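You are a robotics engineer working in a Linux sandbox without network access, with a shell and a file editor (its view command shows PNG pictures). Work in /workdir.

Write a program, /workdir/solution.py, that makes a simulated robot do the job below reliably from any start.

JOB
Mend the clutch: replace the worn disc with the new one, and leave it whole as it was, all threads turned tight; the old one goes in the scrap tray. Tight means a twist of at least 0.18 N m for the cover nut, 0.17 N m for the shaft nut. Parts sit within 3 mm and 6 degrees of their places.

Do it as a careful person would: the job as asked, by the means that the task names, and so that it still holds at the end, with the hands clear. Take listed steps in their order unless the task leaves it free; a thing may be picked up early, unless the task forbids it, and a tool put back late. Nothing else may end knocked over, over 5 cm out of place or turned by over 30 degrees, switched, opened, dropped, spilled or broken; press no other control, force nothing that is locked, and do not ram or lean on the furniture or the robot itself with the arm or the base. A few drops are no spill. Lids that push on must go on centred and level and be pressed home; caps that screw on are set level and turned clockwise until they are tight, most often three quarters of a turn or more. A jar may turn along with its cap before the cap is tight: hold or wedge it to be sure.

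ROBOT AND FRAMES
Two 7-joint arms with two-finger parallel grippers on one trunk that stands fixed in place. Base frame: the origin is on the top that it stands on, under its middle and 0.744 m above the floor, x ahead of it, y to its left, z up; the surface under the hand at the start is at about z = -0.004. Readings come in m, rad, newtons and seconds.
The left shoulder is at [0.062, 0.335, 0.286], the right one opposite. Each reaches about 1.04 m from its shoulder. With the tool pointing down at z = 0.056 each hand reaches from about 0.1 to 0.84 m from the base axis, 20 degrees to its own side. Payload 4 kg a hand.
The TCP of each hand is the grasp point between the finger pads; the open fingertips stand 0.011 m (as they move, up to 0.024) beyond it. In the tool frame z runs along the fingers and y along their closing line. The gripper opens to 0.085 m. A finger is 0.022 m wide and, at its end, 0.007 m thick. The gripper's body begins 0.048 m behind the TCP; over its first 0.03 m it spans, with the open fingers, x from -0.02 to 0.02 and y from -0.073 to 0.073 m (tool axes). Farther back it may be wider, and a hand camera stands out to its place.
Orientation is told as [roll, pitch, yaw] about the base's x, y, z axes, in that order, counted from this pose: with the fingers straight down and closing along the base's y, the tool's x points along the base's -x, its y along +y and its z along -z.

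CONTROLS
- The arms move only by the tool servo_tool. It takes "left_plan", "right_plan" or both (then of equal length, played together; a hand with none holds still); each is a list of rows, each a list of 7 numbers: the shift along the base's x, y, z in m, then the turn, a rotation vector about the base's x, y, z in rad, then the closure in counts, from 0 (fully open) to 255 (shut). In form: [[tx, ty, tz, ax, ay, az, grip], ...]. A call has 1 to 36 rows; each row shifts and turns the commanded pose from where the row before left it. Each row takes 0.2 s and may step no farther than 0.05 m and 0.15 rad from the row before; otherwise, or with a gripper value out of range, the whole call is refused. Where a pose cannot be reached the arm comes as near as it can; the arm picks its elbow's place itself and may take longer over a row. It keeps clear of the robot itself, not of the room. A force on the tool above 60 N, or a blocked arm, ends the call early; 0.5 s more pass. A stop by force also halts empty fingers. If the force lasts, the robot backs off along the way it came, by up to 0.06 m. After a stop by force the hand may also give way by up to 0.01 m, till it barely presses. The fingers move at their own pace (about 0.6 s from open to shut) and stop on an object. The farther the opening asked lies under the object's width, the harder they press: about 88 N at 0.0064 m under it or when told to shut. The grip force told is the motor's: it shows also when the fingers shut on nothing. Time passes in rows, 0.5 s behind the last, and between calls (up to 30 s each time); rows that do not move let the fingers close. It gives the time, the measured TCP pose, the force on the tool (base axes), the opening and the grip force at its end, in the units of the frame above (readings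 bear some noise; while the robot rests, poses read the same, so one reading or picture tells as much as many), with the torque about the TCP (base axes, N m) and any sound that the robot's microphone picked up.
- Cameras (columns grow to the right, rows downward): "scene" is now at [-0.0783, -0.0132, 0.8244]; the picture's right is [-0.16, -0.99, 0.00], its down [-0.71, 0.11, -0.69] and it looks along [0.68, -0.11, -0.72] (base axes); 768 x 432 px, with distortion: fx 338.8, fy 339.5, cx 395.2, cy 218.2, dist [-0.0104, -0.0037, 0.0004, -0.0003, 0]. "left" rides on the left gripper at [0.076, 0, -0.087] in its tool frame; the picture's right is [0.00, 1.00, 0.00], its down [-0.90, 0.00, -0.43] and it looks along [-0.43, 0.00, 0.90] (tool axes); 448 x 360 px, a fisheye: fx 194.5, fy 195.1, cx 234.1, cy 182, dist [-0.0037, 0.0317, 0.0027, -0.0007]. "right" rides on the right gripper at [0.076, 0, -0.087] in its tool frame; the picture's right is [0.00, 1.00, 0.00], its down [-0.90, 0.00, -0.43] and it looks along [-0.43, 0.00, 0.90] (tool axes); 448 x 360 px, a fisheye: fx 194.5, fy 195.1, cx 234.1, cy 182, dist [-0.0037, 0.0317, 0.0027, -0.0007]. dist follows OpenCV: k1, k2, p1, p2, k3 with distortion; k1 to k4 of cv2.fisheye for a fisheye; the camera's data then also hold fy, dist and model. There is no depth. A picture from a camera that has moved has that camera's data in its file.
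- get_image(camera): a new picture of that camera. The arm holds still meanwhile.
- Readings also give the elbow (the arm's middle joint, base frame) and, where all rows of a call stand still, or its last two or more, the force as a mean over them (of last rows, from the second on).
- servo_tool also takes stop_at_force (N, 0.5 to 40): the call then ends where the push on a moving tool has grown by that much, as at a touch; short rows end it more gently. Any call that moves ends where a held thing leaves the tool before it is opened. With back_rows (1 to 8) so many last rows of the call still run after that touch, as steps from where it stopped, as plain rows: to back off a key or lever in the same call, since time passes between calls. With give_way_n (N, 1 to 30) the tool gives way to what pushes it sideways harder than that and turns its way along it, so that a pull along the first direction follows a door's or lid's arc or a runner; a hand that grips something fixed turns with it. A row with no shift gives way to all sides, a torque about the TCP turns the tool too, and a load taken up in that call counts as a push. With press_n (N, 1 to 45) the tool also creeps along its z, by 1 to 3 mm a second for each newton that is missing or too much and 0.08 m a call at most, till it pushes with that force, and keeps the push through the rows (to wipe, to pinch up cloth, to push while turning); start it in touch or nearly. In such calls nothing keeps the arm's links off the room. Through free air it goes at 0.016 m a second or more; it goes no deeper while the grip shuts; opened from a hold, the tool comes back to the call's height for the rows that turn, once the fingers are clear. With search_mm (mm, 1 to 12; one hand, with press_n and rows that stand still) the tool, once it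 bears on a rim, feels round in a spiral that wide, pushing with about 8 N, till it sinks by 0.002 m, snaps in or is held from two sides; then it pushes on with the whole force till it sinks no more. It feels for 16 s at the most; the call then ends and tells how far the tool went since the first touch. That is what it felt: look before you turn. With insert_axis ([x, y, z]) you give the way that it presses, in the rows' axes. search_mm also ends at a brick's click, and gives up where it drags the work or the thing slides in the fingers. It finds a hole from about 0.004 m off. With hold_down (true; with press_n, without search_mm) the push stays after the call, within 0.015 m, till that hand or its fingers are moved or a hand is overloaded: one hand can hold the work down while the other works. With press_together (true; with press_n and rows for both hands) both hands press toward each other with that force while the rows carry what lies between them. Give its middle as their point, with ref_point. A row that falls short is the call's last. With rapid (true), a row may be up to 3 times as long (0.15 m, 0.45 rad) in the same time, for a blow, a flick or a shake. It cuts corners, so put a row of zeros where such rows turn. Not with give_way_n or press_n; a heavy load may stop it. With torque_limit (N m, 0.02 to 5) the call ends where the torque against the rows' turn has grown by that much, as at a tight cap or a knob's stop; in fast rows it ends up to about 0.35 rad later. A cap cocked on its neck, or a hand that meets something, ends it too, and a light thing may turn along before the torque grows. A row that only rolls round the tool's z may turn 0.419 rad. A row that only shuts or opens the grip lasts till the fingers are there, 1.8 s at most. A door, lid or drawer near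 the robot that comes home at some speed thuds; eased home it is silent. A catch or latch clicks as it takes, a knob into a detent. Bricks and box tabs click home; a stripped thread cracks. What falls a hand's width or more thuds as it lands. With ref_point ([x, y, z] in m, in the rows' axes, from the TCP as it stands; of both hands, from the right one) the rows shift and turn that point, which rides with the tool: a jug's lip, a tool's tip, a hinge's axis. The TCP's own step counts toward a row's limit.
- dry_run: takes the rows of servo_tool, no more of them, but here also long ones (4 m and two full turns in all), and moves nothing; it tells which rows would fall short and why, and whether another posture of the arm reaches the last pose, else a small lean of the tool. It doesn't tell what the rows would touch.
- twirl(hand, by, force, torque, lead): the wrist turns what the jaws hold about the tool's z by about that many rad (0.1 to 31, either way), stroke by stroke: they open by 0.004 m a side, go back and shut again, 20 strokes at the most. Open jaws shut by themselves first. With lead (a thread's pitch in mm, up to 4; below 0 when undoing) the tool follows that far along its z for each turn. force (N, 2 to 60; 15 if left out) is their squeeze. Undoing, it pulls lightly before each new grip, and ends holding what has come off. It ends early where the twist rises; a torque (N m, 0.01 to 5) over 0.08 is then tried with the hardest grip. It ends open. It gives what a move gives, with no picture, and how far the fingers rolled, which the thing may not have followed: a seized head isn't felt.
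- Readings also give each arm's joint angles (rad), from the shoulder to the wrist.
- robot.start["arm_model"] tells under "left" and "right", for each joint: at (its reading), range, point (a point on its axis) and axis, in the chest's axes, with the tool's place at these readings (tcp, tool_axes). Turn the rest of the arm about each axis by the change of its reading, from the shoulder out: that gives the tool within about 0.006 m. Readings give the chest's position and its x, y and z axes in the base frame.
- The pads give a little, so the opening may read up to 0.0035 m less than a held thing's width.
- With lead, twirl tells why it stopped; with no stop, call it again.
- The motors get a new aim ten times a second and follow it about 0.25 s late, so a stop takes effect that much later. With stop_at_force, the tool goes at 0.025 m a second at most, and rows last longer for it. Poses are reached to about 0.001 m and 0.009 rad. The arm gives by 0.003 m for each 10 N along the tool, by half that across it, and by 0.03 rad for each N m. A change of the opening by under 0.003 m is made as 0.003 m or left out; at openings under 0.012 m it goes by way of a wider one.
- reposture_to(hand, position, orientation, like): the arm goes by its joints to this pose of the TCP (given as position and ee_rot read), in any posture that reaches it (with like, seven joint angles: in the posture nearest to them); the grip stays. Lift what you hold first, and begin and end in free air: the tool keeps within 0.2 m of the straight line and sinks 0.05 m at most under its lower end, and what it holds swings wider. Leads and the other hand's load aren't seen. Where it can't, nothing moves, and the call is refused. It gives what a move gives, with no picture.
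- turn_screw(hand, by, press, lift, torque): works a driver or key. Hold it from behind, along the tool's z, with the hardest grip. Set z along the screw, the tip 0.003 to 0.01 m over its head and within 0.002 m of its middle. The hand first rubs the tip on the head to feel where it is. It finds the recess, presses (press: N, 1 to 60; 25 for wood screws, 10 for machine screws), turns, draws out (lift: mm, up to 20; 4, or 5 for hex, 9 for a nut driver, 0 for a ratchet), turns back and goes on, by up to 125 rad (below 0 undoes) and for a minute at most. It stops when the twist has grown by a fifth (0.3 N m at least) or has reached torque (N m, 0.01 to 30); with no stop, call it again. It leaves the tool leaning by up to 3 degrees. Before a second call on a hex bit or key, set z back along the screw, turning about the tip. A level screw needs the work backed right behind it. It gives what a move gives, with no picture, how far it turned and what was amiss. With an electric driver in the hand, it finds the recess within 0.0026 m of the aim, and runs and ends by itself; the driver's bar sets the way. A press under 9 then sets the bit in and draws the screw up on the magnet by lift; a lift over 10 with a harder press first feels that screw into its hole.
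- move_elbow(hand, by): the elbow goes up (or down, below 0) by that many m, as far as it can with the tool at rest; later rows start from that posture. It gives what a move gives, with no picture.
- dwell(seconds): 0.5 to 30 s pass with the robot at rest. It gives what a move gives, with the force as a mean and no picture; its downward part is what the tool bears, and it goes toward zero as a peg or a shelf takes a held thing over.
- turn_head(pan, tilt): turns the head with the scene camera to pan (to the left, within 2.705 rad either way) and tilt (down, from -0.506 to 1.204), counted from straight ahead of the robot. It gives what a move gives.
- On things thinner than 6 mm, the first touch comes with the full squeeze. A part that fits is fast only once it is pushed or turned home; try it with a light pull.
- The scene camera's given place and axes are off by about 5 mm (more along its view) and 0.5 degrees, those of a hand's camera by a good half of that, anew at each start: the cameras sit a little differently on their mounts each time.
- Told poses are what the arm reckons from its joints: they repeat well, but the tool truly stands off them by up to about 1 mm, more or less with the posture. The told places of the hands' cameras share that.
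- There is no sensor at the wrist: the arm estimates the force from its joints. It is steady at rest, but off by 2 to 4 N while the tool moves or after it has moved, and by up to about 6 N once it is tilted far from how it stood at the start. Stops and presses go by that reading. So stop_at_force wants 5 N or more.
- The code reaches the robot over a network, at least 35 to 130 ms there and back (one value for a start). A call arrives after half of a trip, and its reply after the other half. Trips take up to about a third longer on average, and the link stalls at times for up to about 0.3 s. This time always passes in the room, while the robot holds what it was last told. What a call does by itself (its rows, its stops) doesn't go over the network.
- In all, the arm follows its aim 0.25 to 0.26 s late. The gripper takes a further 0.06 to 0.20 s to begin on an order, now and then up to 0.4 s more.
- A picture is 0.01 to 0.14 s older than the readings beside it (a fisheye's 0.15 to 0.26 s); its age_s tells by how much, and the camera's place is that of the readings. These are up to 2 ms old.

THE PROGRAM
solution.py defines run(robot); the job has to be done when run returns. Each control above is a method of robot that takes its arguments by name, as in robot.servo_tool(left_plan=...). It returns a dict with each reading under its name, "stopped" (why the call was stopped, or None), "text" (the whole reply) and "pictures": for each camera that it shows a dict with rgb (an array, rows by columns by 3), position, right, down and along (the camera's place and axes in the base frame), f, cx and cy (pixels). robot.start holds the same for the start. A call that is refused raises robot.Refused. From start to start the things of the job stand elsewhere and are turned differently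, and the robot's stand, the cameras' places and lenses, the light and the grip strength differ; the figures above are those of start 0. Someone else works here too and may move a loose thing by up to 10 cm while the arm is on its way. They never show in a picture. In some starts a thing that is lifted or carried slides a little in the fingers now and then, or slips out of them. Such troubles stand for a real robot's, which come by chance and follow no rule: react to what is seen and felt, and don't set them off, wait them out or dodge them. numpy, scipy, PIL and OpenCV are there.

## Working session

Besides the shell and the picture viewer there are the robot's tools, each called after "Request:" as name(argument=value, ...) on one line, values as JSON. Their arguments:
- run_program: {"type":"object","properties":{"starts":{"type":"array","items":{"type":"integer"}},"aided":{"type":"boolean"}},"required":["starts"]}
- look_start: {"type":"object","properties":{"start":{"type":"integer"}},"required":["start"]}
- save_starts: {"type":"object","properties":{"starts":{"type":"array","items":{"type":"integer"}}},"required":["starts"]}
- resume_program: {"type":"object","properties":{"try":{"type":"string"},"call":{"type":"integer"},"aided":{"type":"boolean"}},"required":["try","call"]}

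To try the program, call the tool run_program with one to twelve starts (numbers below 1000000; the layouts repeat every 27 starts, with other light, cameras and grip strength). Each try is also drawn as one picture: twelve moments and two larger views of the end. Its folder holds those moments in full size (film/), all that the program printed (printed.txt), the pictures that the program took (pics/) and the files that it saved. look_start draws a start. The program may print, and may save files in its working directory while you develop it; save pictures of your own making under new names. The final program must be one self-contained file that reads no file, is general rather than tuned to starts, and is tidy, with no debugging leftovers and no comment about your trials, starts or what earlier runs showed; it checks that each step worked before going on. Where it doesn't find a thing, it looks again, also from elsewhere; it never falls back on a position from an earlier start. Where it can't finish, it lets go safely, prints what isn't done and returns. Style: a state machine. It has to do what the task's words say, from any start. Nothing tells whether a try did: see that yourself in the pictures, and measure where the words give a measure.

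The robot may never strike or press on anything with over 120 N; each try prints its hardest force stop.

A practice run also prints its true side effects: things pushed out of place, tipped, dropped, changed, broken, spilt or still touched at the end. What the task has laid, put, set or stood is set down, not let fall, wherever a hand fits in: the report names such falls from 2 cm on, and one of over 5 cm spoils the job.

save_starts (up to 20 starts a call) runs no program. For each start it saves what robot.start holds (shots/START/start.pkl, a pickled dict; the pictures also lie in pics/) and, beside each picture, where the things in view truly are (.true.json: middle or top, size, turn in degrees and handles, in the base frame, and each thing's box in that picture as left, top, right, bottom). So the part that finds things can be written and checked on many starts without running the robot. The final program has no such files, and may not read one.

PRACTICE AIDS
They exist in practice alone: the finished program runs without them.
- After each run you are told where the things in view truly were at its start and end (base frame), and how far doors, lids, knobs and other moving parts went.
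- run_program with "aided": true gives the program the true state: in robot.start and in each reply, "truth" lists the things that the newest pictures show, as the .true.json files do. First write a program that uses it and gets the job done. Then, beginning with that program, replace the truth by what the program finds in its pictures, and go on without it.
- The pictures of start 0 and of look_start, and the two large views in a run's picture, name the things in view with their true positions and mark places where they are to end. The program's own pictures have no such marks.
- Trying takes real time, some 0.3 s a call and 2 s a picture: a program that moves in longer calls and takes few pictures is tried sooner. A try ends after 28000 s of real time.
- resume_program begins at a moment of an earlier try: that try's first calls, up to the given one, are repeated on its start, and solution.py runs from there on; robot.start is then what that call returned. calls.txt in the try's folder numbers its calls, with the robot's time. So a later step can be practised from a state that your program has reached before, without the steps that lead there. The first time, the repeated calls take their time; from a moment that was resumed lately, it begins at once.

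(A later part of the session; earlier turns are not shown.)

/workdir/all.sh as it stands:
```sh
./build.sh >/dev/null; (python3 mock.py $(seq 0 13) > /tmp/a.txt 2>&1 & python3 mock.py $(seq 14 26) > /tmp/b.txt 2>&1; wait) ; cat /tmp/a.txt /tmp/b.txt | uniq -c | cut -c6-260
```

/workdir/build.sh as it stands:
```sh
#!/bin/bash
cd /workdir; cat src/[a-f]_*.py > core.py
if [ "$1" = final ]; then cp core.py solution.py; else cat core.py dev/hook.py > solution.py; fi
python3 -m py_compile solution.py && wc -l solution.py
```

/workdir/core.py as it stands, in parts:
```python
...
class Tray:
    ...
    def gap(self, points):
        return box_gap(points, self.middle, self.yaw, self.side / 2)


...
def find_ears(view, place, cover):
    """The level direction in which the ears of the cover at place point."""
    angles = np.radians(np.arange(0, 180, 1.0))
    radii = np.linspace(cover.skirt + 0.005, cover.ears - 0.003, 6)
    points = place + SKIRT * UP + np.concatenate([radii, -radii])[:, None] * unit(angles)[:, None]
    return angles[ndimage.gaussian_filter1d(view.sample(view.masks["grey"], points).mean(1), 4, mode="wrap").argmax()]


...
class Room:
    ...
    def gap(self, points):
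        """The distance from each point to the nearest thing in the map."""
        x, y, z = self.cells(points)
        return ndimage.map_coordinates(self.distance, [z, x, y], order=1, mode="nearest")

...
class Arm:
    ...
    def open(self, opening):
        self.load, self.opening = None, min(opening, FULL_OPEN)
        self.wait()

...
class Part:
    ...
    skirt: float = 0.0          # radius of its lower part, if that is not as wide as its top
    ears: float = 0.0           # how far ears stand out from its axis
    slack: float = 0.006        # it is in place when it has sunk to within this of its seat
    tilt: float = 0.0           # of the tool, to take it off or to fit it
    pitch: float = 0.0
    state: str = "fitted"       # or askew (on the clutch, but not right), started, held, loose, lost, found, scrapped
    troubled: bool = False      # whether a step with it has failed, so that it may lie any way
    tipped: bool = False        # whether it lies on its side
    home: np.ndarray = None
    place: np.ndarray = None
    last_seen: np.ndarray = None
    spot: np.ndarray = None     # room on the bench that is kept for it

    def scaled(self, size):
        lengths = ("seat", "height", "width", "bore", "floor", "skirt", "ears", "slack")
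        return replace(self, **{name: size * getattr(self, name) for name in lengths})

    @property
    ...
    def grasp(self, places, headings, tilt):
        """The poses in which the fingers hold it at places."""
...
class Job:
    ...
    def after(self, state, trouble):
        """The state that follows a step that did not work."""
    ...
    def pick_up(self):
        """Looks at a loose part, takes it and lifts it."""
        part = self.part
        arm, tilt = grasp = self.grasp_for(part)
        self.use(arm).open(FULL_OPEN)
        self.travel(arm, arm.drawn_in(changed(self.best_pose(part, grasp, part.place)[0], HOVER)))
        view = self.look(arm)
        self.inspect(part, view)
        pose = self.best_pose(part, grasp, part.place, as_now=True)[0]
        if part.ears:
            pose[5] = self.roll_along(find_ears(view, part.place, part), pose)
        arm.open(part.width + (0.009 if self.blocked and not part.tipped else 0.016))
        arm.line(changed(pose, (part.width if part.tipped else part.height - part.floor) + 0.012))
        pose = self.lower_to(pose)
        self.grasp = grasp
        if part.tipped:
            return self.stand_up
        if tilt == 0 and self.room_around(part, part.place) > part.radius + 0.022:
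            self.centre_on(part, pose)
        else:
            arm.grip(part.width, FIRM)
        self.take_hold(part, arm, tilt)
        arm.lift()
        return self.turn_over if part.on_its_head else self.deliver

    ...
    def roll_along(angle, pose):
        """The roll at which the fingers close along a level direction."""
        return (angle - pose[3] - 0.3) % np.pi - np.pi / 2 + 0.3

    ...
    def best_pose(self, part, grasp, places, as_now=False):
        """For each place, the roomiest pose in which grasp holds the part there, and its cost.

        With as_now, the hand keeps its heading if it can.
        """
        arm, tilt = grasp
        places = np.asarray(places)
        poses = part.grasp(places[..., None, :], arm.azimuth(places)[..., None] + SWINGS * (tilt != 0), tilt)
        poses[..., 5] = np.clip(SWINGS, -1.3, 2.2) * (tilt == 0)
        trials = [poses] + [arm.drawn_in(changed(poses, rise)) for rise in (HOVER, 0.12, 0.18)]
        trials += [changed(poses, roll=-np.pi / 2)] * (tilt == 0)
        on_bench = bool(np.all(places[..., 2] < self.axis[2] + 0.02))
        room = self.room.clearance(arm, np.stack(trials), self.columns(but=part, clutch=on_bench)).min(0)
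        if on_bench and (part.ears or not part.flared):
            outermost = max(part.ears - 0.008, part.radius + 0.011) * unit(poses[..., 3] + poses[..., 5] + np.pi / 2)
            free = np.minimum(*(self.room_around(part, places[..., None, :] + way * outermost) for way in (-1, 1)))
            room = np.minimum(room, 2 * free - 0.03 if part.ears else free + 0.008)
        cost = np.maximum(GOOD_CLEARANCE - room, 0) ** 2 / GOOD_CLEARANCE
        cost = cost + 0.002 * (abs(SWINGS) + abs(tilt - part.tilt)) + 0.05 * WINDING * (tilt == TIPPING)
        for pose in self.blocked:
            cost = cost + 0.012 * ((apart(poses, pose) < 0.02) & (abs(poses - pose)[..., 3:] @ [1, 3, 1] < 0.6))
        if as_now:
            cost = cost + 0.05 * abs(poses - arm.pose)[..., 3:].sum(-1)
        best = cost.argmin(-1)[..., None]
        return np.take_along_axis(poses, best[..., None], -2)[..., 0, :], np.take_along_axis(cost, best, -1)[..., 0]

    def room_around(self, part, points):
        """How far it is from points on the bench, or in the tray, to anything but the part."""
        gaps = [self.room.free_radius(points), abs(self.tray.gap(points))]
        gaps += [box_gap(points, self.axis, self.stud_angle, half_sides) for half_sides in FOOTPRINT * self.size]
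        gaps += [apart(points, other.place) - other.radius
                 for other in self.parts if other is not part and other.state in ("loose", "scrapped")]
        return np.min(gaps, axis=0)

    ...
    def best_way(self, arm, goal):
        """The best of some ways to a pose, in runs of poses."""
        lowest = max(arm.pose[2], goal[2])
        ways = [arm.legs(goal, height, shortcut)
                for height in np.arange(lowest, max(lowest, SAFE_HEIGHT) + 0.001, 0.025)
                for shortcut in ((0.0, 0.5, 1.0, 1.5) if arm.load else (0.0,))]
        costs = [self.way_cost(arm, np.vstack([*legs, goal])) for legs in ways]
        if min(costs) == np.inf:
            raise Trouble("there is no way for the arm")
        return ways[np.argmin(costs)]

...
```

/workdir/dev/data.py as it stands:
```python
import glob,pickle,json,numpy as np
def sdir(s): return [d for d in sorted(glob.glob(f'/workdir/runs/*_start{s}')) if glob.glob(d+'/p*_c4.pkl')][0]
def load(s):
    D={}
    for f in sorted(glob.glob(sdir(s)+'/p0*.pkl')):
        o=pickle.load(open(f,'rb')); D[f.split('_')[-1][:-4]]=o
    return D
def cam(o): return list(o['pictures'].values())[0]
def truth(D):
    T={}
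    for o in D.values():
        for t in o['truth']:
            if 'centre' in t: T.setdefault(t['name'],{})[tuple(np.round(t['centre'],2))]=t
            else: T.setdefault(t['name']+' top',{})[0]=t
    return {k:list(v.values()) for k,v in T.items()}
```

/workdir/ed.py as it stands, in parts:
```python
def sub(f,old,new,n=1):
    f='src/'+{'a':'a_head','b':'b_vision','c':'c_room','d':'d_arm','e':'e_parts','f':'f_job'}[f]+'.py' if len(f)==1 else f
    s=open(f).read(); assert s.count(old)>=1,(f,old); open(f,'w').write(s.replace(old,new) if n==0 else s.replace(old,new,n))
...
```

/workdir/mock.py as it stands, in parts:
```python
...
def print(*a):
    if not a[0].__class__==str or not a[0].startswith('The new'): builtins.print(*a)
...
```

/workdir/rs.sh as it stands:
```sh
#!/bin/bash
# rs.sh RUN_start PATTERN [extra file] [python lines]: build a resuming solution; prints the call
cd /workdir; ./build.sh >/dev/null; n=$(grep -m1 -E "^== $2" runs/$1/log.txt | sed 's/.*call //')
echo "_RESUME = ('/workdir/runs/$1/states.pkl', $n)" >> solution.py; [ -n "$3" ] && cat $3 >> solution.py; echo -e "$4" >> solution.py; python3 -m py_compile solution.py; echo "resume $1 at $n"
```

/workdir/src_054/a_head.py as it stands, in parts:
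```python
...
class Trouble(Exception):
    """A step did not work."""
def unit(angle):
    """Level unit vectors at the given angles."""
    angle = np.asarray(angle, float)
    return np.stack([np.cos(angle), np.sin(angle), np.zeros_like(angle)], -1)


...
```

View /workdir/v/a.png

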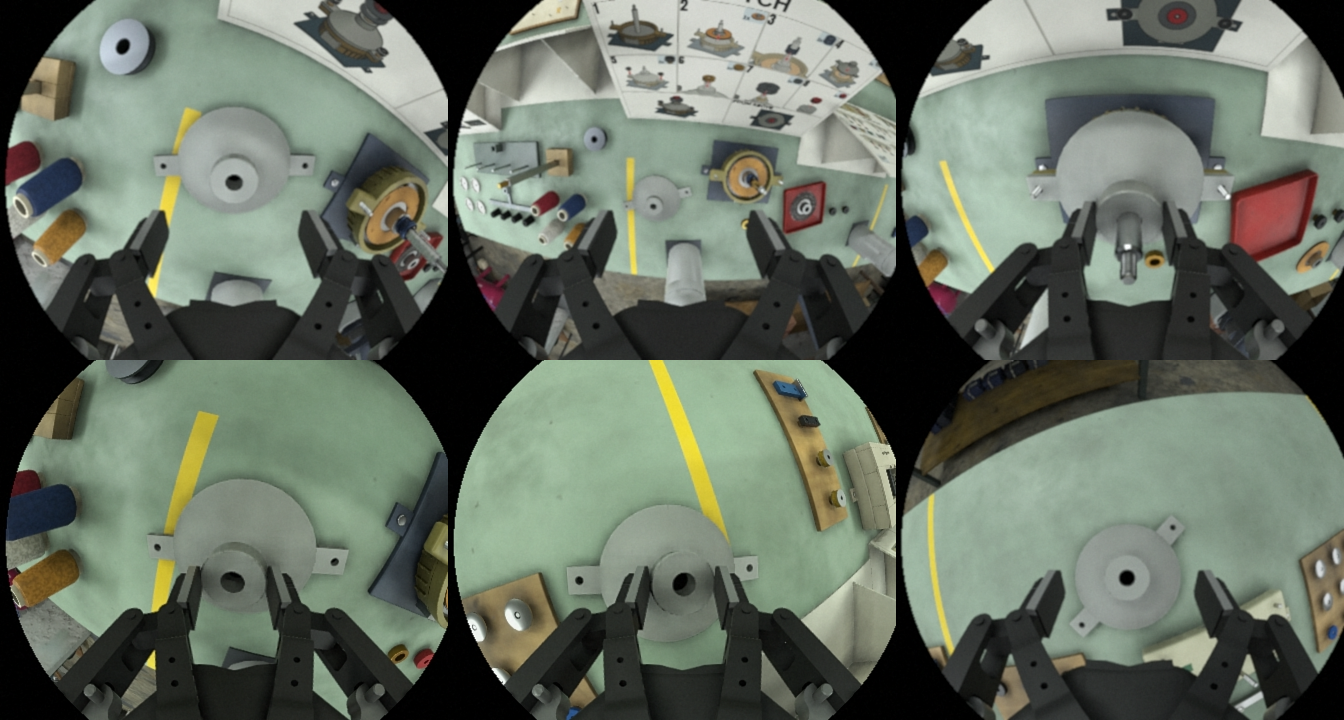

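```bash
cd /workdir && cat ed.py && python3 - <<'E'
exec(open('ed.py').read())
sub('f','''        if part.ears:
            pose[5] = self.roll_along(find_ears(view, part.place, part), pose)
        arm.open(part.width + (0.009''','''        if part.ears:
            roll = self.roll_along(find_ears(view, part.place, part), pose)
            pose[5], part.skew = (0.0, roll) if tilt else (roll, 0.0)      # the fingers must close along a level line
        arm.open(part.width + (0.009''')
sub('f','''            outermost = max(part.ears - 0.008, part.radius + 0.011) * unit(poses[..., 3] + poses[..., 5] + np.pi / 2)
''','''            across = poses[..., 3] + poses[..., 5] + np.pi / 2 + part.skew * (part.state == "held" and grasp == self.grasp)
            outermost = max(part.ears - 0.008, part.radius + 0.011) * unit(across)
''')
sub('f','''        if min(costs) == np.inf:
            raise Trouble("there is no way''','''        if min(costs) == np.inf:
            self.blocked.append(goal)
            raise Trouble("there is no way''')
sub('e','''    home: np.ndarray = None
''','''    skew: float = 0.0           # angle from the closing line of the fingers that hold it to its ears
    home: np.ndarray = None
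''')
E
cat src/a_head.py | sed -n '1,85p'; cat src/c_room.py
```

```text
def sub(f,old,new,n=1):
    f='src/'+{'a':'a_head','b':'b_vision','c':'c_room','d':'d_arm','e':'e_parts','f':'f_job'}[f]+'.py' if len(f)==1 else f
    s=open(f).read(); assert s.count(old)>=1,(f,old); open(f,'w').write(s.replace(old,new) if n==0 else s.replace(old,new,n))
def between(f,a,b,new):
    f='src/'+{'a':'a_head','b':'b_vision','c':'c_room','d':'d_arm','e':'e_parts','f':'f_job'}[f]+'.py' if len(f)==1 else f
    s=open(f).read(); i=s.index(a); j=s.index(b,i) if b else len(s); open(f,'w').write(s[:i]+new+s[j:])
"""Mend the clutch: swap its worn disc for the new one and put it together again.

A state machine (class Job) surveys the bench, measures the clutch by sight and touch, takes it
apart, lays the worn disc in the scrap tray, fits the new one, builds the clutch up again and
turns its three nuts tight. Units are m, rad and N; places are in the robot's base frame.
"""
from dataclasses import dataclass, replace
from functools import partial
from itertools import product

import cv2
import numpy as np
from scipy import ndimage
from scipy.optimize import least_squares
from scipy.spatial.transform import Rotation

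UP = np.array([0.0, 0.0, 1.0])

# The robot.
SHOULDERS = {"left": np.array([0.062, 0.335, 0.286]), "right": np.array([0.062, -0.335, 0.286])}
UPPER_ARM, FOREARM, WRIST_TO_TCP = 0.4208, 0.3143, 0.3095
REACH = (0.255, 0.726)          # from the shoulder to the wrist
LIFTING_REACH = 0.86            # from the shoulder to the TCP, seen from above
WRIST_BEND = 1.98               # greatest angle between forearm and tool
LONGEST_ROW = (0.049, 0.149)    # its shift and its turn
ROLL = 2.9                      # greatest roll of the tool, either way
FULL_OPEN, FINGER_WIDTH = 0.085, 0.022
LIGHT, FIRM, HARD = 0.005, 0.008, 0.012         # how far under a part's width the fingers are told to shut
BODY = [(0.0, 0.0, 0.05, 1.0), (0.06, 0.33, 0.073, 0.35), (0.06, -0.33, 0.073, 0.35)]      # trunk and shoulders

# The clutch at its nominal size, heights above the bench; its true size is measured.
STUD_RADIUS, SHAFT_TOP, PULLEY_TOP, NUT_TOP, COVER_NUT_TOP = 0.080, 0.141, 0.128, 0.144, 0.0755
FOOTPRINT = np.array([(0.082, 0.072), (0.104, 0.01)])       # half sides of its plate and of its lugs
LEAN = 0.47                     # tilt of the tool that lets the shaft pass beside the palm
THREAD = 8 * 2 * np.pi          # no nut needs more turning than this
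TIGHT, WELL_TIGHT = 0.18, 0.35  # the twist that the job asks, and the one aimed at, as the reading is coarse

# The bench.
CLUTTER_TOP = 0.28              # the bench is mapped up to this height
LOOKOUT = 0.36                  # height of a hand that looks for something
SAFE_HEIGHT = 0.42              # of a hand that passes over everything
GOOD_CLEARANCE = 0.03


class Trouble(Exception):
    """A step did not work."""


def unit(angle):
    """Level unit vectors at the given angles."""
    angle = np.asarray(angle, float)
    return np.stack([np.cos(angle), np.sin(angle), np.zeros_like(angle)], -1)


def apart(a, b):
    """Level distance between points."""
    return np.linalg.norm(np.asarray(a)[..., :2] - np.asarray(b)[..., :2], axis=-1)


def box_gap(points, middle, yaw, half_sides):
    """Level distance from the edge of a rectangle, negative inside."""
    outside = abs((points - middle) @ Rotation.from_rotvec(yaw * UP).as_matrix())[..., :2] - half_sides
    return np.linalg.norm(np.maximum(outside, 0), axis=-1) + np.minimum(outside.max(-1), 0)


def column_gap(points, columns):
    """Distance from the nearest of some upright cylinders (x, y, radius, top), negative inside."""
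    gap = np.inf
    for x, y, radius, top in columns:
        beside, above = apart(points, (x, y)) - radius, points[..., 2] - top
        outside = np.hypot(np.maximum(beside, 0), np.maximum(above, 0))
        gap = np.minimum(gap, outside + np.minimum(np.maximum(beside, above), 0))
    return gap


def level_grid(centre, half_x, half_y, step):
    """Points on a level rectangle around centre."""
    x, y = (np.arange(-round(h / step), round(h / step) + 1) * step for h in (half_x, half_y))
    return np.stack(np.meshgrid(x, y, [0.0], indexing="ij"), -1)[:, :, 0] + centre


def finger_tip(opening):
    """How far the finger tips stand beyond the TCP."""
    return np.sqrt(0.0575 ** 2 - (0.037 - (FULL_OPEN - opening) / 2) ** 2) - 0.033


# ---------------------------------------------------------------------------------- the bench

class Room:
    """What stands on the bench: all space through which no camera has seen the bench's green."""

    CELL = 0.01

    def __init__(self, views, known):
        """Known are the things (place, radius) that are kept track of by themselves."""
        self.floor = level_grid([0.5, 0.0, 0.0], 0.65, 0.95, self.CELL)
        heights = np.arange(0.0, CLUTTER_TOP + 0.001, self.CELL)
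        solid = np.ones((len(heights),) + self.floor.shape[:2], bool)
        tape = self.find_tape(views)
        for view in views:
            margin = cv2.distanceTransform(view.bare_bench(tape), cv2.DIST_L2, 3)
            for layer, height in zip(solid, heights):
                points = self.floor + height * UP
                distance = np.linalg.norm(points - view.origin, axis=-1)
                layer &= (view.sample(margin, points) - 1) * distance / view.lens["f"] < 0.002 + 0.006 * distance

        green = ndimage.binary_opening(~solid[0], iterations=2)
        bench = np.zeros(green.shape, np.uint8)
        cv2.fillConvexPoly(bench, cv2.convexHull(cv2.findNonZero(green.astype(np.uint8))), 1)
        bench = ndimage.binary_erosion(bench, iterations=2)
        clutter = np.all([apart(self.floor, place) > radius for place, radius in known], axis=0)
        footed = ndimage.binary_dilation(solid[:5].all(0) & bench & clutter, iterations=2)
        self.top = (solid * heights[:, None, None]).max(0) * (footed & clutter)
        layers = np.arange(0.0, CLUTTER_TOP + 0.15, self.CELL)[:, None, None]
        self.distance = ndimage.distance_transform_edt((layers > self.top) | (self.top == 0)) * self.CELL
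        self.bare = ndimage.distance_transform_edt(~(solid[0] & clutter) & bench) * self.CELL

    def find_tape(self, views):
        """The points of the lines that are taped on the bench: amber, long, and green on both sides."""
        amber, green = (sum(view.sample(view.masks[colour], self.floor) for view in views)
                        for colour in ("amber", "surely bench"))
        narrow = ndimage.binary_closing(green > 0.5, np.ones((5, 5))) & (amber > 1.2 + 1.5 * green)
        strips, _ = ndimage.label(narrow, np.ones((3, 3)))
        long = [max(side.stop - side.start for side in box) > 24 for box in ndimage.find_objects(strips)]
        return self.floor[np.array([False, *long])[strips]]

    def cells(self, points):
        return np.moveaxis((points - self.floor[0, 0]) / self.CELL, -1, 0)

    def gap(self, points):
        """The distance from each point to the nearest thing in the map."""
        x, y, z = self.cells(points)
        return ndimage.map_coordinates(self.distance, [z, x, y], order=1, mode="nearest")

    def clearance(self, arm, poses, columns=(), load=None):
        """The least gap between the arm at each pose and the map, the robot's body or the columns.

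        It is -1 where a pose is out of reach. The load is given by its radius and its depth under the TCP.
        """
        centres, radii, reached = arm.balls(poses)
        if load:
            rim = np.vstack([share * load[0] * unit(np.arange(10) * np.pi / 5) for share in (0.4, 1)])
            centres = np.concatenate([centres, poses[..., None, :3] + rim - load[1] * UP], -2)
            radii = np.concatenate([radii, np.zeros(len(rim))])
        body = (column_gap(centres, BODY) - radii).min(-1)
        things = (np.minimum(self.gap(centres), column_gap(centres, columns)) - radii).min(-1)
        return np.where(reached & (body > 0), np.minimum(body, things), -1.0)

    def as_far_as_free(self, arm, start, end):
        """The pose between start and end up to which the arm keeps clear of things."""
        poses = arm.drawn_in(np.linspace(start, end, 15)[3:])
        return poses[np.cumprod(self.clearance(arm, poses[1:]) > 0).sum()]

    def free_radius(self, points):
        """How far the bench is bare around each point."""
        return ndimage.map_coordinates(self.bare, self.cells(points[None])[:2], order=1)[0]
```

```bash
cd /workdir && python3 - <<'E'
exec(open('ed.py').read())
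sub('f','''            across = poses[..., 3] + poses[..., 5] + np.pi / 2 + part.skew * (part.state == "held" and grasp == self.grasp)
            outermost = max(part.ears - 0.008, part.radius + 0.011) * unit(across)
''','''            skew = part.skew if part.state == "held" and grasp == self.grasp else 0.0
            across = unit(poses[..., 3] + poses[..., 5] + np.pi / 2 + skew)
            outermost = max(part.ears - 0.008, part.radius + 0.011) * across
''')
E
./rs.sh 054_start331 'pick_up cover t=1009'; awk 'length>120' core.py; cat dev/hook.py | head -80; grep -n "" runs/054_start331/calls.txt | sed -n '566,578p' | cut -c1-200
```

```text
resume 054_start331 at 591


# ======== development hook ========
import builtins as _b, pickle as _pk, time as _time, traceback as _tb
_log = open('log.txt', 'w'); _rec = []; _J = [None]; _T = {}
np.set_printoptions(suppress=True, linewidth=200)
def _w(*a): _b.print(*a, file=_log, flush=True)
def print(*a): _w('!!', *a); _b.print(*a)
def _mm(v): return '[' + ' '.join('%.1f' % (1000 * x) for x in np.ravel(v)) + ']'
def _truth(name, near=None):
    ts = [t for t in _T.get('now', []) if t['name'] == name and 'centre' in t]
    if not ts: return ''
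    t = min(ts, key=lambda t: apart(t['centre'], near)) if near is not None else ts[0]
    return 'T%s y%s t%s' % ('[%.0f %.0f %.0f]' % tuple(1000 * x for x in [*t['centre'][:2], t['foot_top_z'][0]]), int(t['yaw']), t.get('tilt'))
_NAMES = {'pulley': 'belt pulley', 'spacer': 'spacer collar', 'cover': 'clutch cover', 'spring': 'clutch spring'}
class _Robot:
    def __init__(s, r): s.r = r; s.start = r.start; s.Refused = r.Refused; s.n = 0; s.t = 0; s.pics = 0; s.tr = ''
    def __getattr__(s, name):
        def call(**k):
            s.n += 1
            if '_inject' in globals(): _inject(name, k)
            try: o = getattr(s.r, name)(**k)
            except s.r.Refused as e: _w('#%d REFUSED' % s.n, name, e); s.n -= 1; raise
            if o.get('truth'): _T['now'] = o['truth']
            _rec.append((name, k, {a: ({c: {x: cv2.imencode('.png', y)[1] if x == 'rgb' else y for x, y in p.items()} for c, p in b.items()} if a == 'pictures' else b) for a, b in o.items()}))
            J = _J[0]
            if name == 'get_image':
                s.pics += 1; _w('#%d pic %d %s' % (s.n, s.pics, k['camera'])); return o
            s.t = o['time_s']
            h = 'left' if 'left_plan' in k else 'right' if 'right_plan' in k else k.get('hand')
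            if h:
                plan = np.array(k.get(h + '_plan', [[0] * 7])); opt = ' '.join('%s=%s' % (a[:6], b) for a, b in k.items() if 'plan' not in a and name == 'servo_tool') + name * (name != 'servo_tool')
                tr = _truth(_NAMES.get(J.part.name, J.part.name), o[h + '_position']) if J and J.part else ''
                ex = {a: b for a, b in o.items() if not a.startswith(('left', 'right', 'chest', 'head', 'stopped')) and a not in ('text', 'truth', 'pictures', 'time_s', 'stopped') and b}
                d = plan[:, :3].sum(0); d = _mm(d) if abs(d[:2]).max() > 5e-4 else 'z%.1f' % (1000 * d[2]) if abs(d[2]) > 1e-4 else ''
                _w(' '.join(('#%d %s %s %s %s> %s F%.0f,%.0f,%.0f Tz%.2f w%.1f g%.0f %s %s %s' % (s.n, h[0], d, 'r%.2f' % plan[:, 5].sum() if abs(plan[:, 5].sum()) > .004 else '', opt, _mm(o[h + '_position']), *o[h + '_force'], o[h + '_torque'][2], o[h + '_opening'] * 1000, o[h + '_finger_force'], tr if tr != s.tr else '', (o['stopped'] or '').replace(' (%s hand)' % h, '').replace('the force on the tool changed by as much as was asked', 'TOUCH').split('; the commanded')[0][:150], ex or '')).split())); s.tr = tr
            return o
        return call
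_states = {}
def _dump(J, state):
    if not J.agenda: return
    d = {k: v for k, v in J.__dict__.items() if not callable(v) and k not in ('robot', 'room', 'arms', 'grasps', 'views', 'worker', 'arm', 'parts', 'agenda', 'part', 'grasp', 'new_disc')}
    d['tray'] = J.tray.__dict__
    _states[J.robot.n] = _pk.dumps((d, [{k: v for k, v in a.__dict__.items() if k not in ('robot', 'reply')} for a in J.arms], [p.__dict__ for p in J.parts],
        [(J.parts.index(p), s) for p, s in J.agenda], J.parts.index(J.part), J.arms.index(J.worker), J.arms.index(J.arm), J.grasp and (J.arms.index(J.grasp[0]), J.grasp[1])))
    if 'views' not in _states:
        _states['views'] = [(dict(v.lens, rgb=cv2.imencode('.png', v.lens['rgb'])[1]), cv2.imencode('.png', v.seen)[1]) for v in J.views]
def _restore(J, path, call):
    S = _pk.load(open(path, 'rb')); d, arms, parts, agenda, part, worker, arm, grasp = _pk.loads(S[call]); J.__dict__.update(d)
    J.tray = Tray(**J.tray) if isinstance(J.tray, dict) else Tray(J.tray, J.tray_side)
    for a, x in zip(J.arms, arms): a.__dict__.update(x)
    J.parts = [p.scaled(J.size) for p in STACK + [NEW_DISC]]
    for p, x in zip(J.parts, parts): p.__dict__.update({k: v for k, v in x.items() if k in ('state', 'home', 'place', 'spot', 'tipped', 'troubled', 'last_seen') or k in ('width', 'skirt') and x['skirt'] or not hasattr(p, k)})
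    J.new_disc = J.parts[-1]; J.agenda = [(J.parts[i], s) for i, s in agenda]; J.part = J.parts[part]; J.part.troubled |= 'troubled' not in parts[0]; J.worker = J.arms[worker]; J.arm = J.arms[arm]; J.grasp = grasp and (J.arms[grasp[0]], grasp[1])
    n = (len(S['views']) - 2) // 2
    for (lens, seen), cam in zip(S['views'], ['scene'] * 2 + ['left'] * n + ['right'] * n):
        v = View(dict(lens, rgb=cv2.imdecode(lens['rgb'], 1))); v.seen = cv2.imdecode(seen, 0); v.name_colours(J.green[cam]); J.views.append(v)
    J.tray.yaw = fit_tray(min(J.views[2:], key=lambda v: apart(v.origin, J.tray.middle)), J.tray.middle, [J.tray.side]).yaw; J.room = Room(J.views, S['known']); J.robot.n = call
_room_init = Room.__init__
def _room(self, views, known): _states['known'] = _pk.loads(_pk.dumps(known)); _room_init(self, views, known)
Room.__init__ = _room
def _state(f):
    def g(self):
        _w('== %s %s t=%.0f call %d' % (f.__name__, self.part.name if self.part else '', self.robot.t, self.robot.n))
        _dump(self, f.__name__)
        r = f(self)
        if f.__name__ == 'survey': _w('  found', _mm(self.axis), _mm(self.new_disc.place), self.tray)
        if f.__name__ == 'measure': _w('  size %.3f' % self.size, _mm(self.axis), _mm(self.worker.camera_error), [_mm(p.home[:2]) for p in self.cover_nuts])
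        return r
    g.__name__ = f.__name__
    return g
for _n in 'survey measure take_off pick_up stand_up turn_over deliver park scrap fit retake tighten search recover finish give_up'.split() + list(globals().get('_MORE', [])):
    if hasattr(Job, _n): setattr(Job, _n, _state(getattr(Job, _n)))
def _show(owner, name, fmt):
    f = getattr(owner, name) if owner else globals()[name]
    def g(*a, **k):
        r = f(*a, **k); _w('  ..', name, fmt(r, a)); return r
    setattr(owner, name, g) if owner else globals().__setitem__(name, g)
_show(Job, 'seen_in_hand', lambda r, a: _mm(r) + ' offset ' + _mm(a[0].offset))
_show(Job, 'centre_on', lambda r, a: _mm(r[:3]) + ' from ' + _mm(a[2][:3]))
566:566 976.7 s servo_tool
567:567 977.5 s servo_tool
568:568 977.6 s get_image
569:569 978.9 s servo_tool
570:570 979.8 s servo_tool
571:571 981.4 s servo_tool
572:572 982.3 s servo_tool
573:573 985.7 s servo_tool
574:574 987.0 s servo_tool
575:575 987.8 s servo_tool
576:576 989.3 s servo_tool
577:577 991.1 s servo_tool
578:578 991.9 s servo_tool
```

Request:
resume_program(try="054_start331", call=591)

```text
start 331: the program ran to its end; ended at 1916 s after 507 calls; force stops 0; side effects: none; picture: runs/055_start331/film.png
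truly, at the start (base frame, m): new disc middle [0.059, -0.202, 0.009], turned 127.0 degrees; clutch cover middle [0.303, 0.179, 0.071], turned -96.0 degrees; belt pulley middle [0.303, 0.179, 0.117], turned -96.0 degrees; cover nut middle [0.311, 0.259, 0.065], turned -84.0 degrees; cover nut middle [0.295, 0.1, 0.064], turned -96.0 degrees; shaft nut middle [0.303, 0.179, 0.135], turned -96.0 degrees; scrap tray top [0.201, -0.021, 0.002], turned -80.0 degrees; leaflet middle [0.406, -0.203, 0.137], turned 84.0 degrees; square mast middle [0.351, 0.657, 0.114], turned -96.0 degrees; leaflet middle [0.614, 0.66, 0.137], turned 84.0 degrees; leaflet middle [0.522, 0.227, 0.137], turned -96.0 degrees; scrap tray middle [0.201, -0.021, 0.009], turned -80.0 degrees; mast block middle [0.351, 0.657, 0.013], turned -96.0 degrees; waistband patch middle [0.766, 0.507, 0.019], turned 84.0 degrees; overlock cone middle [0.237, 0.618, 0.049], turned -96.0 degrees; eyelet bar middle [0.637, -0.096, 0.008], turned 84.0 degrees
truly, at the end (base frame, m): clutch cover middle [0.303, 0.179, 0.071], turned -96.0 degrees; belt pulley middle [0.303, 0.179, 0.117], turned -96.0 degrees; cover nut middle [0.311, 0.259, 0.064], turned -135.0 degrees; cover nut middle [0.295, 0.1, 0.064], turned 14.0 degrees; shaft nut middle [0.303, 0.179, 0.135], turned 160.0 degrees; worn disc middle [0.203, -0.02, 0.013], turned 124.0 degrees; scrap tray top [0.201, -0.021, 0.002], turned -80.0 degrees; square mast middle [0.351, 0.657, 0.114], turned -96.0 degrees; overlock cone middle [0.246, 0.708, 0.049], turned -96.0 degrees; overlock cone middle [0.156, 0.717, 0.049], turned -96.0 degrees; leaflet middle [0.484, -0.694, 0.137], turned -96.0 degrees; cone adapter middle [0.168, 0.836, 0.02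], turned -96.0 degrees; overlock cone middle [0.237, 0.618, 0.049], turned -96.0 degrees; thread guide arm middle [0.245, 0.919, 0.009], turned -96.0 degrees; thread stand base middle [0.377, 0.905, 0.042], turned -96.0 degrees; overlock cone middle [0.147, 0.627, 0.049], turned -96.0 degrees
The new disc is in, the nuts are tight and the worn disc lies in the scrap tray.
```

```bash
cd /workdir; sed -n '1,75p' runs/055_start331/log.txt | cut -c1-170
```

```text
  .. fit_tray Tray(middle=array([ 0.19575123, -0.01829647, -0.00148585]), side=np.float64(0.14800000000000002), yaw=np.float64(0.17453292519943295))
== pick_up cover t=0 call 591
  .. route (0.042, 'right', 0.2, '[300.0 400.0 -1.5]')
#592 l z60.1 > [322.2 484.6 419.5] F-1,0,-2 Tz0.05 w85.2 g0
#593 l [-44.4 335.7 0.3] r0.64 > [276.8 821.5 419.5] F0,-1,-0 Tz0.32 w85.2 g0
#594 r > [278.9 -818.7 420.7] F-0,-0,-0 Tz0.20 w85.2 g0
#595 r [116.2 1036.1 0.2] r2.18 > [394.3 217.2 421.2] F2,1,-2 Tz0.04 w85.2 g0
#596 r [-180.8 70.0 0.0] r0.30 > [213.4 287.8 420.0] F3,-2,-0 Tz0.07 w85.2 g0
#597 r [25.7 104.4 -302.8] > [239.7 392.5 118.3] F-0,0,0 Tz-0.06 w85.2 g0
#598 r > [239.4 392.1 117.8] F-0,1,-1 Tz-0.11 w85.2 g0
#599 pic 1 right
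  .. match_rings [238.0 395.5 -1.5] 1.11
  .. inspect [240.8 400.4 -1.5] edge 0.39
#600 r > [239.4 392.1 117.8] F-0,1,-1 Tz-0.11 w59.2 g0
#601 r [0.8 6.8 -33.6] > [240.2 399.8 86.7] F2,0,-0 Tz-0.11 w59.2 g0
#602 r z-21.9 stop_a=7.0> [240.0 399.0 62.0] F1,-1,-0 Tz0.17 w59.2 g0
#603 r > [240.2 398.9 61.9] F1,0,-0 Tz0.19 w43.6 g44
#604 r > [240.2 398.8 61.8] F2,0,-0 Tz0.05 w43.6 g45
#605 pic 2 right
  .. seen_in_hand [-11.4 -0.6 62.4] offset [-11.1 0.1 62.4]
#606 r z18.7 > [240.0 398.1 80.0] F1,-1,-4 Tz0.12 w43.6 g45
== deliver cover t=1030 call 606
  .. route (0.042, 'right', 0.2, '[300.0 400.0 -1.5]')
== park cover t=1030 call 606
#607 r z36.1 > [240.2 398.6 117.3] F0,-0,-2 Tz-0.09 w43.6 g44
#608 r [59.2 -0.3 -0.0] r-0.07 > [299.5 398.1 116.1] F0,0,-5 Tz0.02 w43.6 g44
#609 r z-26.4 > [299.8 398.4 90.4] F2,0,-5 Tz0.30 w43.6 g44
#610 r z-40.0 stop_a=6> [299.3 398.9 61.9] F4,2,-4 Tz0.18 w43.6 g44 stopped in row 8: TOUCH
#611 r > [299.3 399.0 62.0] F2,2,-2 Tz0.13 w58.0 g0
#612 r z30.0 > [299.6 399.2 91.9] F2,1,-1 Tz0.05 w58.0 g0
#613 r > [299.5 399.1 91.4] F2,2,-1 Tz0.01 w58.0 g0
== pick_up cover t=1041 call 613
  .. route (0.0, 'left', 0.0, None)
#614 r [-40.1 -124.0 328.3] > [259.7 274.7 419.4] F2,1,-1 Tz0.13 w58.0 g0
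#615 r [142.9 -1047.0 0.3] r-2.17 > [401.4 -771.3 420.4] F2,1,-1 Tz-0.07 w58.0 g0
#616 r [-123.9 -46.5 0.0] r-0.24 > [278.0 -818.3 420.2] F3,2,0 Tz-0.07 w58.0 g0
#617 l > [277.5 820.5 420.2] F0,-2,-2 Tz0.20 w85.2 g0
#618 l [21.6 -419.5 0.3] r-0.88 > [298.4 400.3 420.6] F0,0,-0 Tz-0.06 w85.2 g0
#619 l move_elbow> [298.8 401.1 420.6] F0,0,-1 Tz-0.05 w85.2 g0
#620 l z-304.8 > [298.7 400.1 115.7] F1,0,1 Tz0.05 w85.2 g0
#621 l move_elbow> [298.6 400.2 115.4] F1,1,1 Tz0.07 w85.2 g0
#622 l > [298.7 400.3 115.4] F1,1,1 Tz0.06 w85.2 g0
#623 pic 3 left
  .. match_rings [303.6 401.9 -1.5] 1.12
  .. inspect [299.0 400.6 -1.5] edge 0.37
#624 l > [298.7 400.2 115.4] F1,1,1 Tz0.06 w59.2 g0
#625 l [-0.4 0.7 -33.2] r-0.09 > [298.7 401.7 82.0] F0,1,-1 Tz-0.04 w59.2 g0
#626 l z-21.9 stop_a=7.0> [299.3 401.6 60.0] F1,2,0 Tz0.00 w59.2 g0
#627 l > [299.0 401.6 60.1] F1,2,1 Tz0.02 w59.2 g0
#628 l z0.2 r-1.57 > [299.0 401.3 60.3] F-1,-2,0 Tz0.03 w59.2 g0
#629 l > [298.9 401.3 60.5] F-1,-0,1 Tz0.09 w43.9 g38
#630 l > [298.9 401.3 60.4] F-0,0,0 Tz0.06 w59.5 g0
#631 l r1.57 > [299.5 401.2 60.6] F-0,-0,-2 Tz-0.04 w59.5 g0
#632 l > [299.1 401.4 60.4] F1,1,-0 Tz-0.02 w43.9 g45
  .. centre_on [298.9 401.4 60.5] from [299.0 400.6 60.5]
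#633 l > [299.0 401.4 60.4] F2,0,-1 Tz-0.08 w43.9 g45
#634 pic 4 left
  .. seen_in_hand [-0.0 -0.3 61.9] offset [-0.3 -0.2 61.9]
#635 l z19.9 > [299.0 400.9 80.6] F-0,0,-2 Tz0.07 w43.9 g45
== deliver cover t=1080 call 635
  .. route (0.0, 'left', 0.0, None)
== fit cover t=1080 call 635
#636 l move_elbow> [299.0 400.8 80.6] F1,2,-4 Tz0.07 w43.9 g44
#637 l z135.2 > [297.8 400.7 215.7] F2,1,-5 Tz-0.14 w43.9 g44
#638 l [3.1 -221.5 0.0] r-0.27 > [302.2 180.1 216.2] F0,0,-5 Tz-0.08 w43.9 g44
#639 l > [302.1 180.0 216.1] F0,0,-5 Tz-0.08 w43.9 g44
#640 pic 5 left
  .. seen_in_hand [0.9 -0.2 61.9] offset [-0.3 -0.2 61.9]
  .. find_ear_holes 0.16 deg off
#641 l z-11.2 > [301.2 178.7 204.3] F1,0,-4 Tz-0.01 w43.9 g45
#642 l z-102.6 stop_a=7.0> [301.8 179.2 108.0] F-1,1,-4 Tz0.04 w43.9 g45 stopped in row 21: TOUCH
#643 l > [301.9 179.1 108.0] F-1,1,-1 Tz0.03 w55.3 g0
#644 l z30.0 > [302.2 178.9 138.1] F2,2,-2 Tz-0.06 w55.3 g0
#645 l z77.7 > [302.1 179.2 215.4] F-0,-1,-2 Tz0.03 w55.3 g0
== pick_up cover nut t=1097 call 645
```

```bash
cd /workdir && cat mock.py; echo ------; cat moved.py; nproc
```

```text
"""offline dry run of the whole job on the survey dataset, checked against the true things"""
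import warnings; warnings.simplefilter('ignore')
import sys,os,time,pickle,traceback; sys.path.insert(0,'dev')
from data import load,cam
exec(open('core.py').read())
TT=pickle.load(open('truth.pkl','rb'))
src=open('t5.py').read(); exec(src[src.index('def Rof'):src.index('DISC=')])
class Refused(Exception): pass
class R:
    Refused=Refused
    def __init__(s):
        s.st={}; s.t=0
        for h,y in(('left',.1),('right',-.35)): s.st.update({h+'_position':[.45,y,.37],h+'_ee_rot':[0,0,0],h+'_opening':.085,h+'_finger_force':0,h+'_torque':[0,0,0],h+'_force':[0,0,0],h+'_elbow':[0,0,.7],h+'_joint angles':[0]*7})
        s.st['stopped']=None; s.st['text']=''; s.start=dict(s.st); s.touch=None
    def servo_tool(s,**k):
        h='left' if 'left_plan' in k else 'right'; P=np.array(k[h+'_plan']); assert 1<=len(P)<=36
        p=np.array(s.st[h+'_position']); Q=Rotation.from_euler('xyz',s.st[h+'_ee_rot']); s.st['stopped']=None
        for r in P:
            assert np.linalg.norm(r[:3])<=.05,r
            z=Q.as_matrix()[:,2]; assert np.linalg.norm(r[3:6])<=(.419 if np.linalg.norm(np.cross(z,r[3:6]))<2e-3 else .15),r
            p=p+r[:3]; Q=Rotation.from_rotvec(r[3:6])*Q
            if 'stop_at_force' in k and s.touch is not None and p[2]<s.touch: p[2]=s.touch; s.st['stopped']='touch'; break
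        s.t+=.5+.2*len(P)
        s.st[h+'_position']=p.tolist(); s.st[h+'_ee_rot']=Q.as_euler('xyz').tolist()
        w=.085*(1-P[-1,6]/255); part=s.J.part; pw=part and (2*part.skirt if part.on_its_head and h!=s.J.arm.side else part.width); g=part is not None and w<pw
        s.st[h+'_opening']=pw if g else w; s.st[h+'_finger_force']=50*g; s.st[h+'_torque']=[0,0,.5*g]
        arm=s.J.arms[h=='right']
        return dict(s.st)
    def reposture_to(s,hand,position,orientation,like):
        s.st[hand+'_position']=position; s.st[hand+'_ee_rot']=orientation; return dict(s.st)
    def move_elbow(s,hand,by): return dict(s.st)
def main(s,verbose):
    T=TT[s]; r=R(); J=r.J=Job(r); G=globals()
    z0=T['new disc'][0]['foot_top_z'][0]; ax=np.array([*T['shaft nut'][0]['centre'][:2],z0]); size=apart(*[t['centre'] for t in T['cover nut']][:2])/.16
    disc=np.array([*T['new disc'][0]['centre'][:2],z0]); tray=np.array([*T['scrap tray top'][0]['top'][:2],z0])
    cache=f'/tmp/room{s}.pkl'
    if not os.path.exists(cache):
        import glob; D={}; exec(open('ds.py').read(),D)
        run=[f[5:] for f in sorted(glob.glob('runs/01[67]_*')+glob.glob('runs/020_*')) if int(f.split('start')[1])%27==s]
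        if not run: return
        run=run[-1]
        pickle.dump(Room(list(D['shots'](run,want=lambda st,n:st in('survey','take_off')))[:12],((ax,.11),(disc,.065),(tray,.11))).__dict__,open(cache,'wb'))
    TR=Tray(tray,T['scrap tray'][0]['size'][0] if 'scrap tray' in T else .15,np.radians(T['scrap tray top'][0]['yaw']))
    J.room=Room.__new__(Room); J.room.__dict__=pickle.load(open(cache,'rb'))
    LP=np.vstack([leaf(t) for t in T['leaflet']])
    small=[t for k,v in T.items() for t in v if 'centre' in t and k not in('leaflet','new disc','clutch cover','belt pulley','cover nut','shaft nut','scrap tray','square mast') and max(t['size'][:2])<.12]
    from scipy.spatial import cKDTree; tree=cKDTree(LP); worst={}; cur=['']; log=[]; SP=[]
    def survey():
        for a in J.arms: a.open(FULL_OPEN); a.unfold(J.rest_pose(a))
        J.axis,J.new_disc.place,J.tray=ax.copy(),disc.copy(),TR
        J.worker=min(J.arms,key=lambda a:apart(a.shoulder,ax)); r.touch=z0+PULLEY_TOP*size+finger_tip(.042); return J.measure
    tips=[1,1]; flips=[1]*('F' in os.environ)
    J.survey=survey; J.look=lambda a:None
    tops=np.array([ax+NUT_TOP*size*UP]+[[*t['centre'][:2],z0+COVER_NUT_TOP*size] for t in T['cover nut'][:2]])
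    G.update(match_rings=lambda *a,**k:(ax,1),adjust=lambda v,p,f,re:(tops[:len(p)],np.zeros(6),.1),find_studs=lambda *a:tops[1:],fit_tray=lambda *a:TR,shows_sleeve=lambda *a:bool(flips and flips.pop()),find_ears=lambda *a:J.stud_angle,find_ear_holes=lambda v,p,a,s:a)
    J.seen_in_hand=lambda *v:J.offset; J.inspect=lambda p,*a:(p.note_turned_over() if p in J.cover_nuts and flips and flips.pop() else setattr(p,'tipped',bool(p.small and p.name in os.environ.get('T','') and tips and tips.pop())))
    G['lies_in_tray']=lambda *a:True; fh=J.feel_height
    def feel(h): r.touch=h+finger_tip(J.worker.opening); x=fh(h); r.touch=None; return x
    J.feel_height=feel
    J.comes_free=lambda:cur[0].startswith('take_off')
    sd=J.set_down
    def set_down(pose,*a):
        r.touch=pose[2]; sd(pose,*a); r.touch=None; p=J.part; SP.append((pose,p.extent))
        d=min([apart(t['centre'],pose)-max(t['size'][:2])/2 for t in small]+[9]); dl=apart(LP[LP[:,2]<.08],pose).min()
        log.append('%s%s%.1f@%.2f,%.2f'%(p.name[:8],J.arm.side[0].upper(),pose[4],*pose[:2])+('(!%.0f)'%(1000*(min(d,dl)-p.extent)) if min(d,dl)-p.extent<.015 else ''))
    J.set_down=set_down
    def check(arm,poses):
        c,rad,ok=arm.balls(poses); g=(tree.query(c)[0]-rad).min()
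        if not ok.all(): g=-1
        worst[cur[0]]=min(worst.get(cur[0],9),g)
        if verbose and g<.012:
            gg=(tree.query(c)[0]-rad); i,b=np.unravel_index(gg.argmin(),gg.shape); print('   ',arm.side,'true %.0f map %.0f'%(1000*g,1000*(J.room.gap(c)-rad)[i,b]),'row',i,'of',len(poses),'ball',b,c[i,b].round(3),poses[i].round(2))
    fo,cr=Arm.follow,Arm.creep
    PATHS=[]
    def follow(a,poses):
        check(a,poses)
        if a.load: PATHS.append((J.part.name,np.vstack([a.pose,poses])))
        return fo(a,poses)
    def creep(a,h,force=7.,**k): x=cr(a,h,force,**k); check(a,a.pose[None]); return x
    Arm.follow,Arm.creep=follow,creep
    t0=time.process_time(); st=J.survey; n=0
    try:
        while st and n<200:
            n+=1; cur[0]=st.__name__+' '+(J.part.name if J.part else '')
            if st.__name__=='choose': r.touch=None
            if verbose and st.__name__ not in('choose','deliver'): print(cur[0],int(r.t))
            try: st=st()
            except Trouble as e: st=J.after(st,e)
    finally: Arm.follow,Arm.creep=fo,cr
    if 'C' in os.environ:
        w=J.parts[-2]
        for g in J.grasps:
            P,c=J.best_pose(w,g,tray); cc,rad,ok=g[0].balls(P)
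            if c<.3: sp=J.free_spots(w); sc=J.spot_costs(w,g,sp); oc=np.min([J.spot_costs(w,h,sp) for h in J.grasps if h[0] is not g[0]],0); k=(sc+oc).argmin(); print(g[0].side,g[1],'%.3f'%c,'map %.0f true %.0f'%(1000*(J.room.gap(cc)-rad).min(),1000*(tree.query(cc)[0]-rad).min()),sp[k].round(2),sc[k].round(3),oc[k].round(3))
    if 'M' in os.environ:
        room=J.room; im=cv2.applyColorMap((room.top/.3*255).astype('uint8'),cv2.COLORMAP_JET); im[room.top==0]=(90,90,90); im[room.bare>0]=(0,0,0); im[(room.bare>0)&(room.top>0)]=(255,0,255)
        K=4; im=cv2.resize(im,None,fx=K,fy=K,interpolation=0); px=lambda p:tuple(int(c*K+K/2) for c in room.cells(np.array([p[0],p[1],0]))[1::-1])
        sp=level_grid(J.axis,.6,.7,.02).reshape(-1,3); sp=sp[room.free_radius(sp)>.035]
        for q in J.parts: q.spot0,q.spot=q.spot,None
        c=J.best_pose(J.parts[3],(J.worker,0.),sp)[1]
        for p,x in zip(sp,c):
            if x<.2: cv2.circle(im,px(p),1,(0,255,0) if x<.005 else (0,255,255) if x<.02 else (0,0,255),-1)
        for p in LP[LP[:,2]>LP[:,2].max()-.005]: cv2.circle(im,px(p),1,(255,255,255))
        for t in small: cv2.circle(im,px(t['centre']),int(max(t['size'][:2])*50*K),(200,200,100))
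        for p,rad in [(ax,.09),(disc,.045),(tray,.075)]: cv2.circle(im,px(p),int(rad*100*K),(255,255,255))
        for p,rad in SP: cv2.circle(im,px(p),int(rad*100*K),(255,100,255),2)
        cv2.imwrite(f'v/m{s}.png',im[::-1,::-1][20:-50])
    if 'P' in os.environ:
        D={}; exec(open('pv.py').read(),D); im=D['drawroom'](J.room,[(ax,.09,(0,0,255)),(disc,.047,(0,160,255)),(tray,.075,(0,0,160))]+[(p,rad,(255,0,255)) for p,rad in SP],k=3)
        px=lambda p:(int((.95-p[1])*300+1),int((1.15-p[0])*300+1)); L=H=O=0; hi={}
        for nm,P in PATHS:
            for a,b in zip(P,P[1:]):
                d=np.linalg.norm((a-b)[:3]); over=J.room.free_radius(b[None,:3])[0]<.02; L+=d; H+=d*(b[2]>.26); O+=d*over
                if b[2]>.26: hi[nm[:7]]=1
                cv2.line(im,px(a),px(b),(0,0,255) if b[2]>.26 else (255,80,0),1)
        cv2.putText(im,str(s),(5,25),0,.8,(255,0,255),2); cv2.imwrite(f'v/p{s}.png',im); print(s,'carried %.2f high %.2f over %.2f'%(L,H,O),list(hi)); return
    bad={k:int(1000*v) for k,v in worst.items() if v<.015}
    print(s,J.worker.side,'cpu %.0f'%(time.process_time()-t0),'min %.0f'%(1000*min(worst.values())),bad,' '.join(log) if verbose or 'L' in os.environ else [l for l in log if '!' in l]+log[7:])
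import builtins
def print(*a):
    if not a[0].__class__==str or not a[0].startswith('The new'): builtins.print(*a)
for s in (map(int,sys.argv[1:]) if len(sys.argv)>1 else range(27)): main(s,'V' in os.environ)
------
"""when did things that are not at hand move?"""
import pickle,numpy as np,sys,glob,re
for f in sorted(sum([glob.glob(f'runs/{a}*/rec.pkl') for a in sys.argv[1:]],[])):
    st,rec=pickle.load(open(f,'rb')); last={}; ev=[]
    states=[(int(m[2]),m[1]) for m in re.finditer(r'^== (.*) t=\d+ call (\d+)',open(f[:-7]+'log.txt').read(),re.M)]
    for i,(n,k,o) in enumerate(rec):
        if n!='servo_tool': continue
        h='left' if 'left_plan' in k else 'right'; p=np.array(o[h+'_position']); S=[s for c,s in states if c<=i][-1]
        now={}
        for t in o.get('truth',[]):
            if 'centre' in t: now.setdefault(t['name'],[]).append(np.array([*t['centre'],t['tilt']/1000]))
        for name,cs in now.items():
            if name in last and len(last[name])==len(cs) and rec[i-1][0]!='get_image':
                for c in cs:
                    d=min(np.linalg.norm(c-b) for b in last[name])
                    if .0035<d<.3 and not (o[h+'_finger_force']>5 and np.linalg.norm((c[:3]-p)[:2])<.025): ev.append('#%d %s: %s %.0f t%.0f'%(i+1,S,name,d*1000,c[3]*1000))
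        last=now
    print(f.split('/')[1],'; '.join(ev[:10]))
2
```

```bash
cd /workdir && python3 - <<'E'
s=open('mock.py').read()
if "'X' in os.environ" not in s:
    s=s.replace("""            if st.__name__=='choose': r.touch=None
""","""            if st.__name__=='choose': r.touch=None
            if 'X' in os.environ and st.__name__=='pick_up' and J.part not in MOVED:
                p=J.part; MOVED.add(p)
                for _ in range(60):
                    q=p.place+RNG.uniform(.04,.10)*unit(RNG.uniform(0,7))
                    if J.room_around(p,q)>p.radius+.012 and J.tray.gap(q)>0: p.place=q; p.troubled=True; break
                J.look_for=lambda *a,q=p.place:q
                EARS[0]=RNG.uniform(-3,3)
""")
    s=s.replace("    t0=time.process_time(); st=J.survey; n=0\n","    t0=time.process_time(); st=J.survey; n=0; MOVED=set(); RNG=np.random.default_rng([s,int(os.environ.get('X',0))])\n    if 'X' in os.environ: EARS=[0]; G['find_ears']=lambda *a:EARS[0]\n")
    s=s.replace("except Trouble as e: st=J.after(st,e)","except Trouble as e:\n                if 'X' in os.environ: builtins.print(s,J.arm.side[0],J.part.place[:2].round(2),J.grasp[1],end=' ')\n                st=J.after(st,e)")
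    open('mock.py','w').write(s)
E
time (X=1 bash all.sh | cut -c1-230)
```

```text
Still running in the background as job /tmp/bash_jobs.1000/0cdf0bc63ed6 (pid 15100).
```

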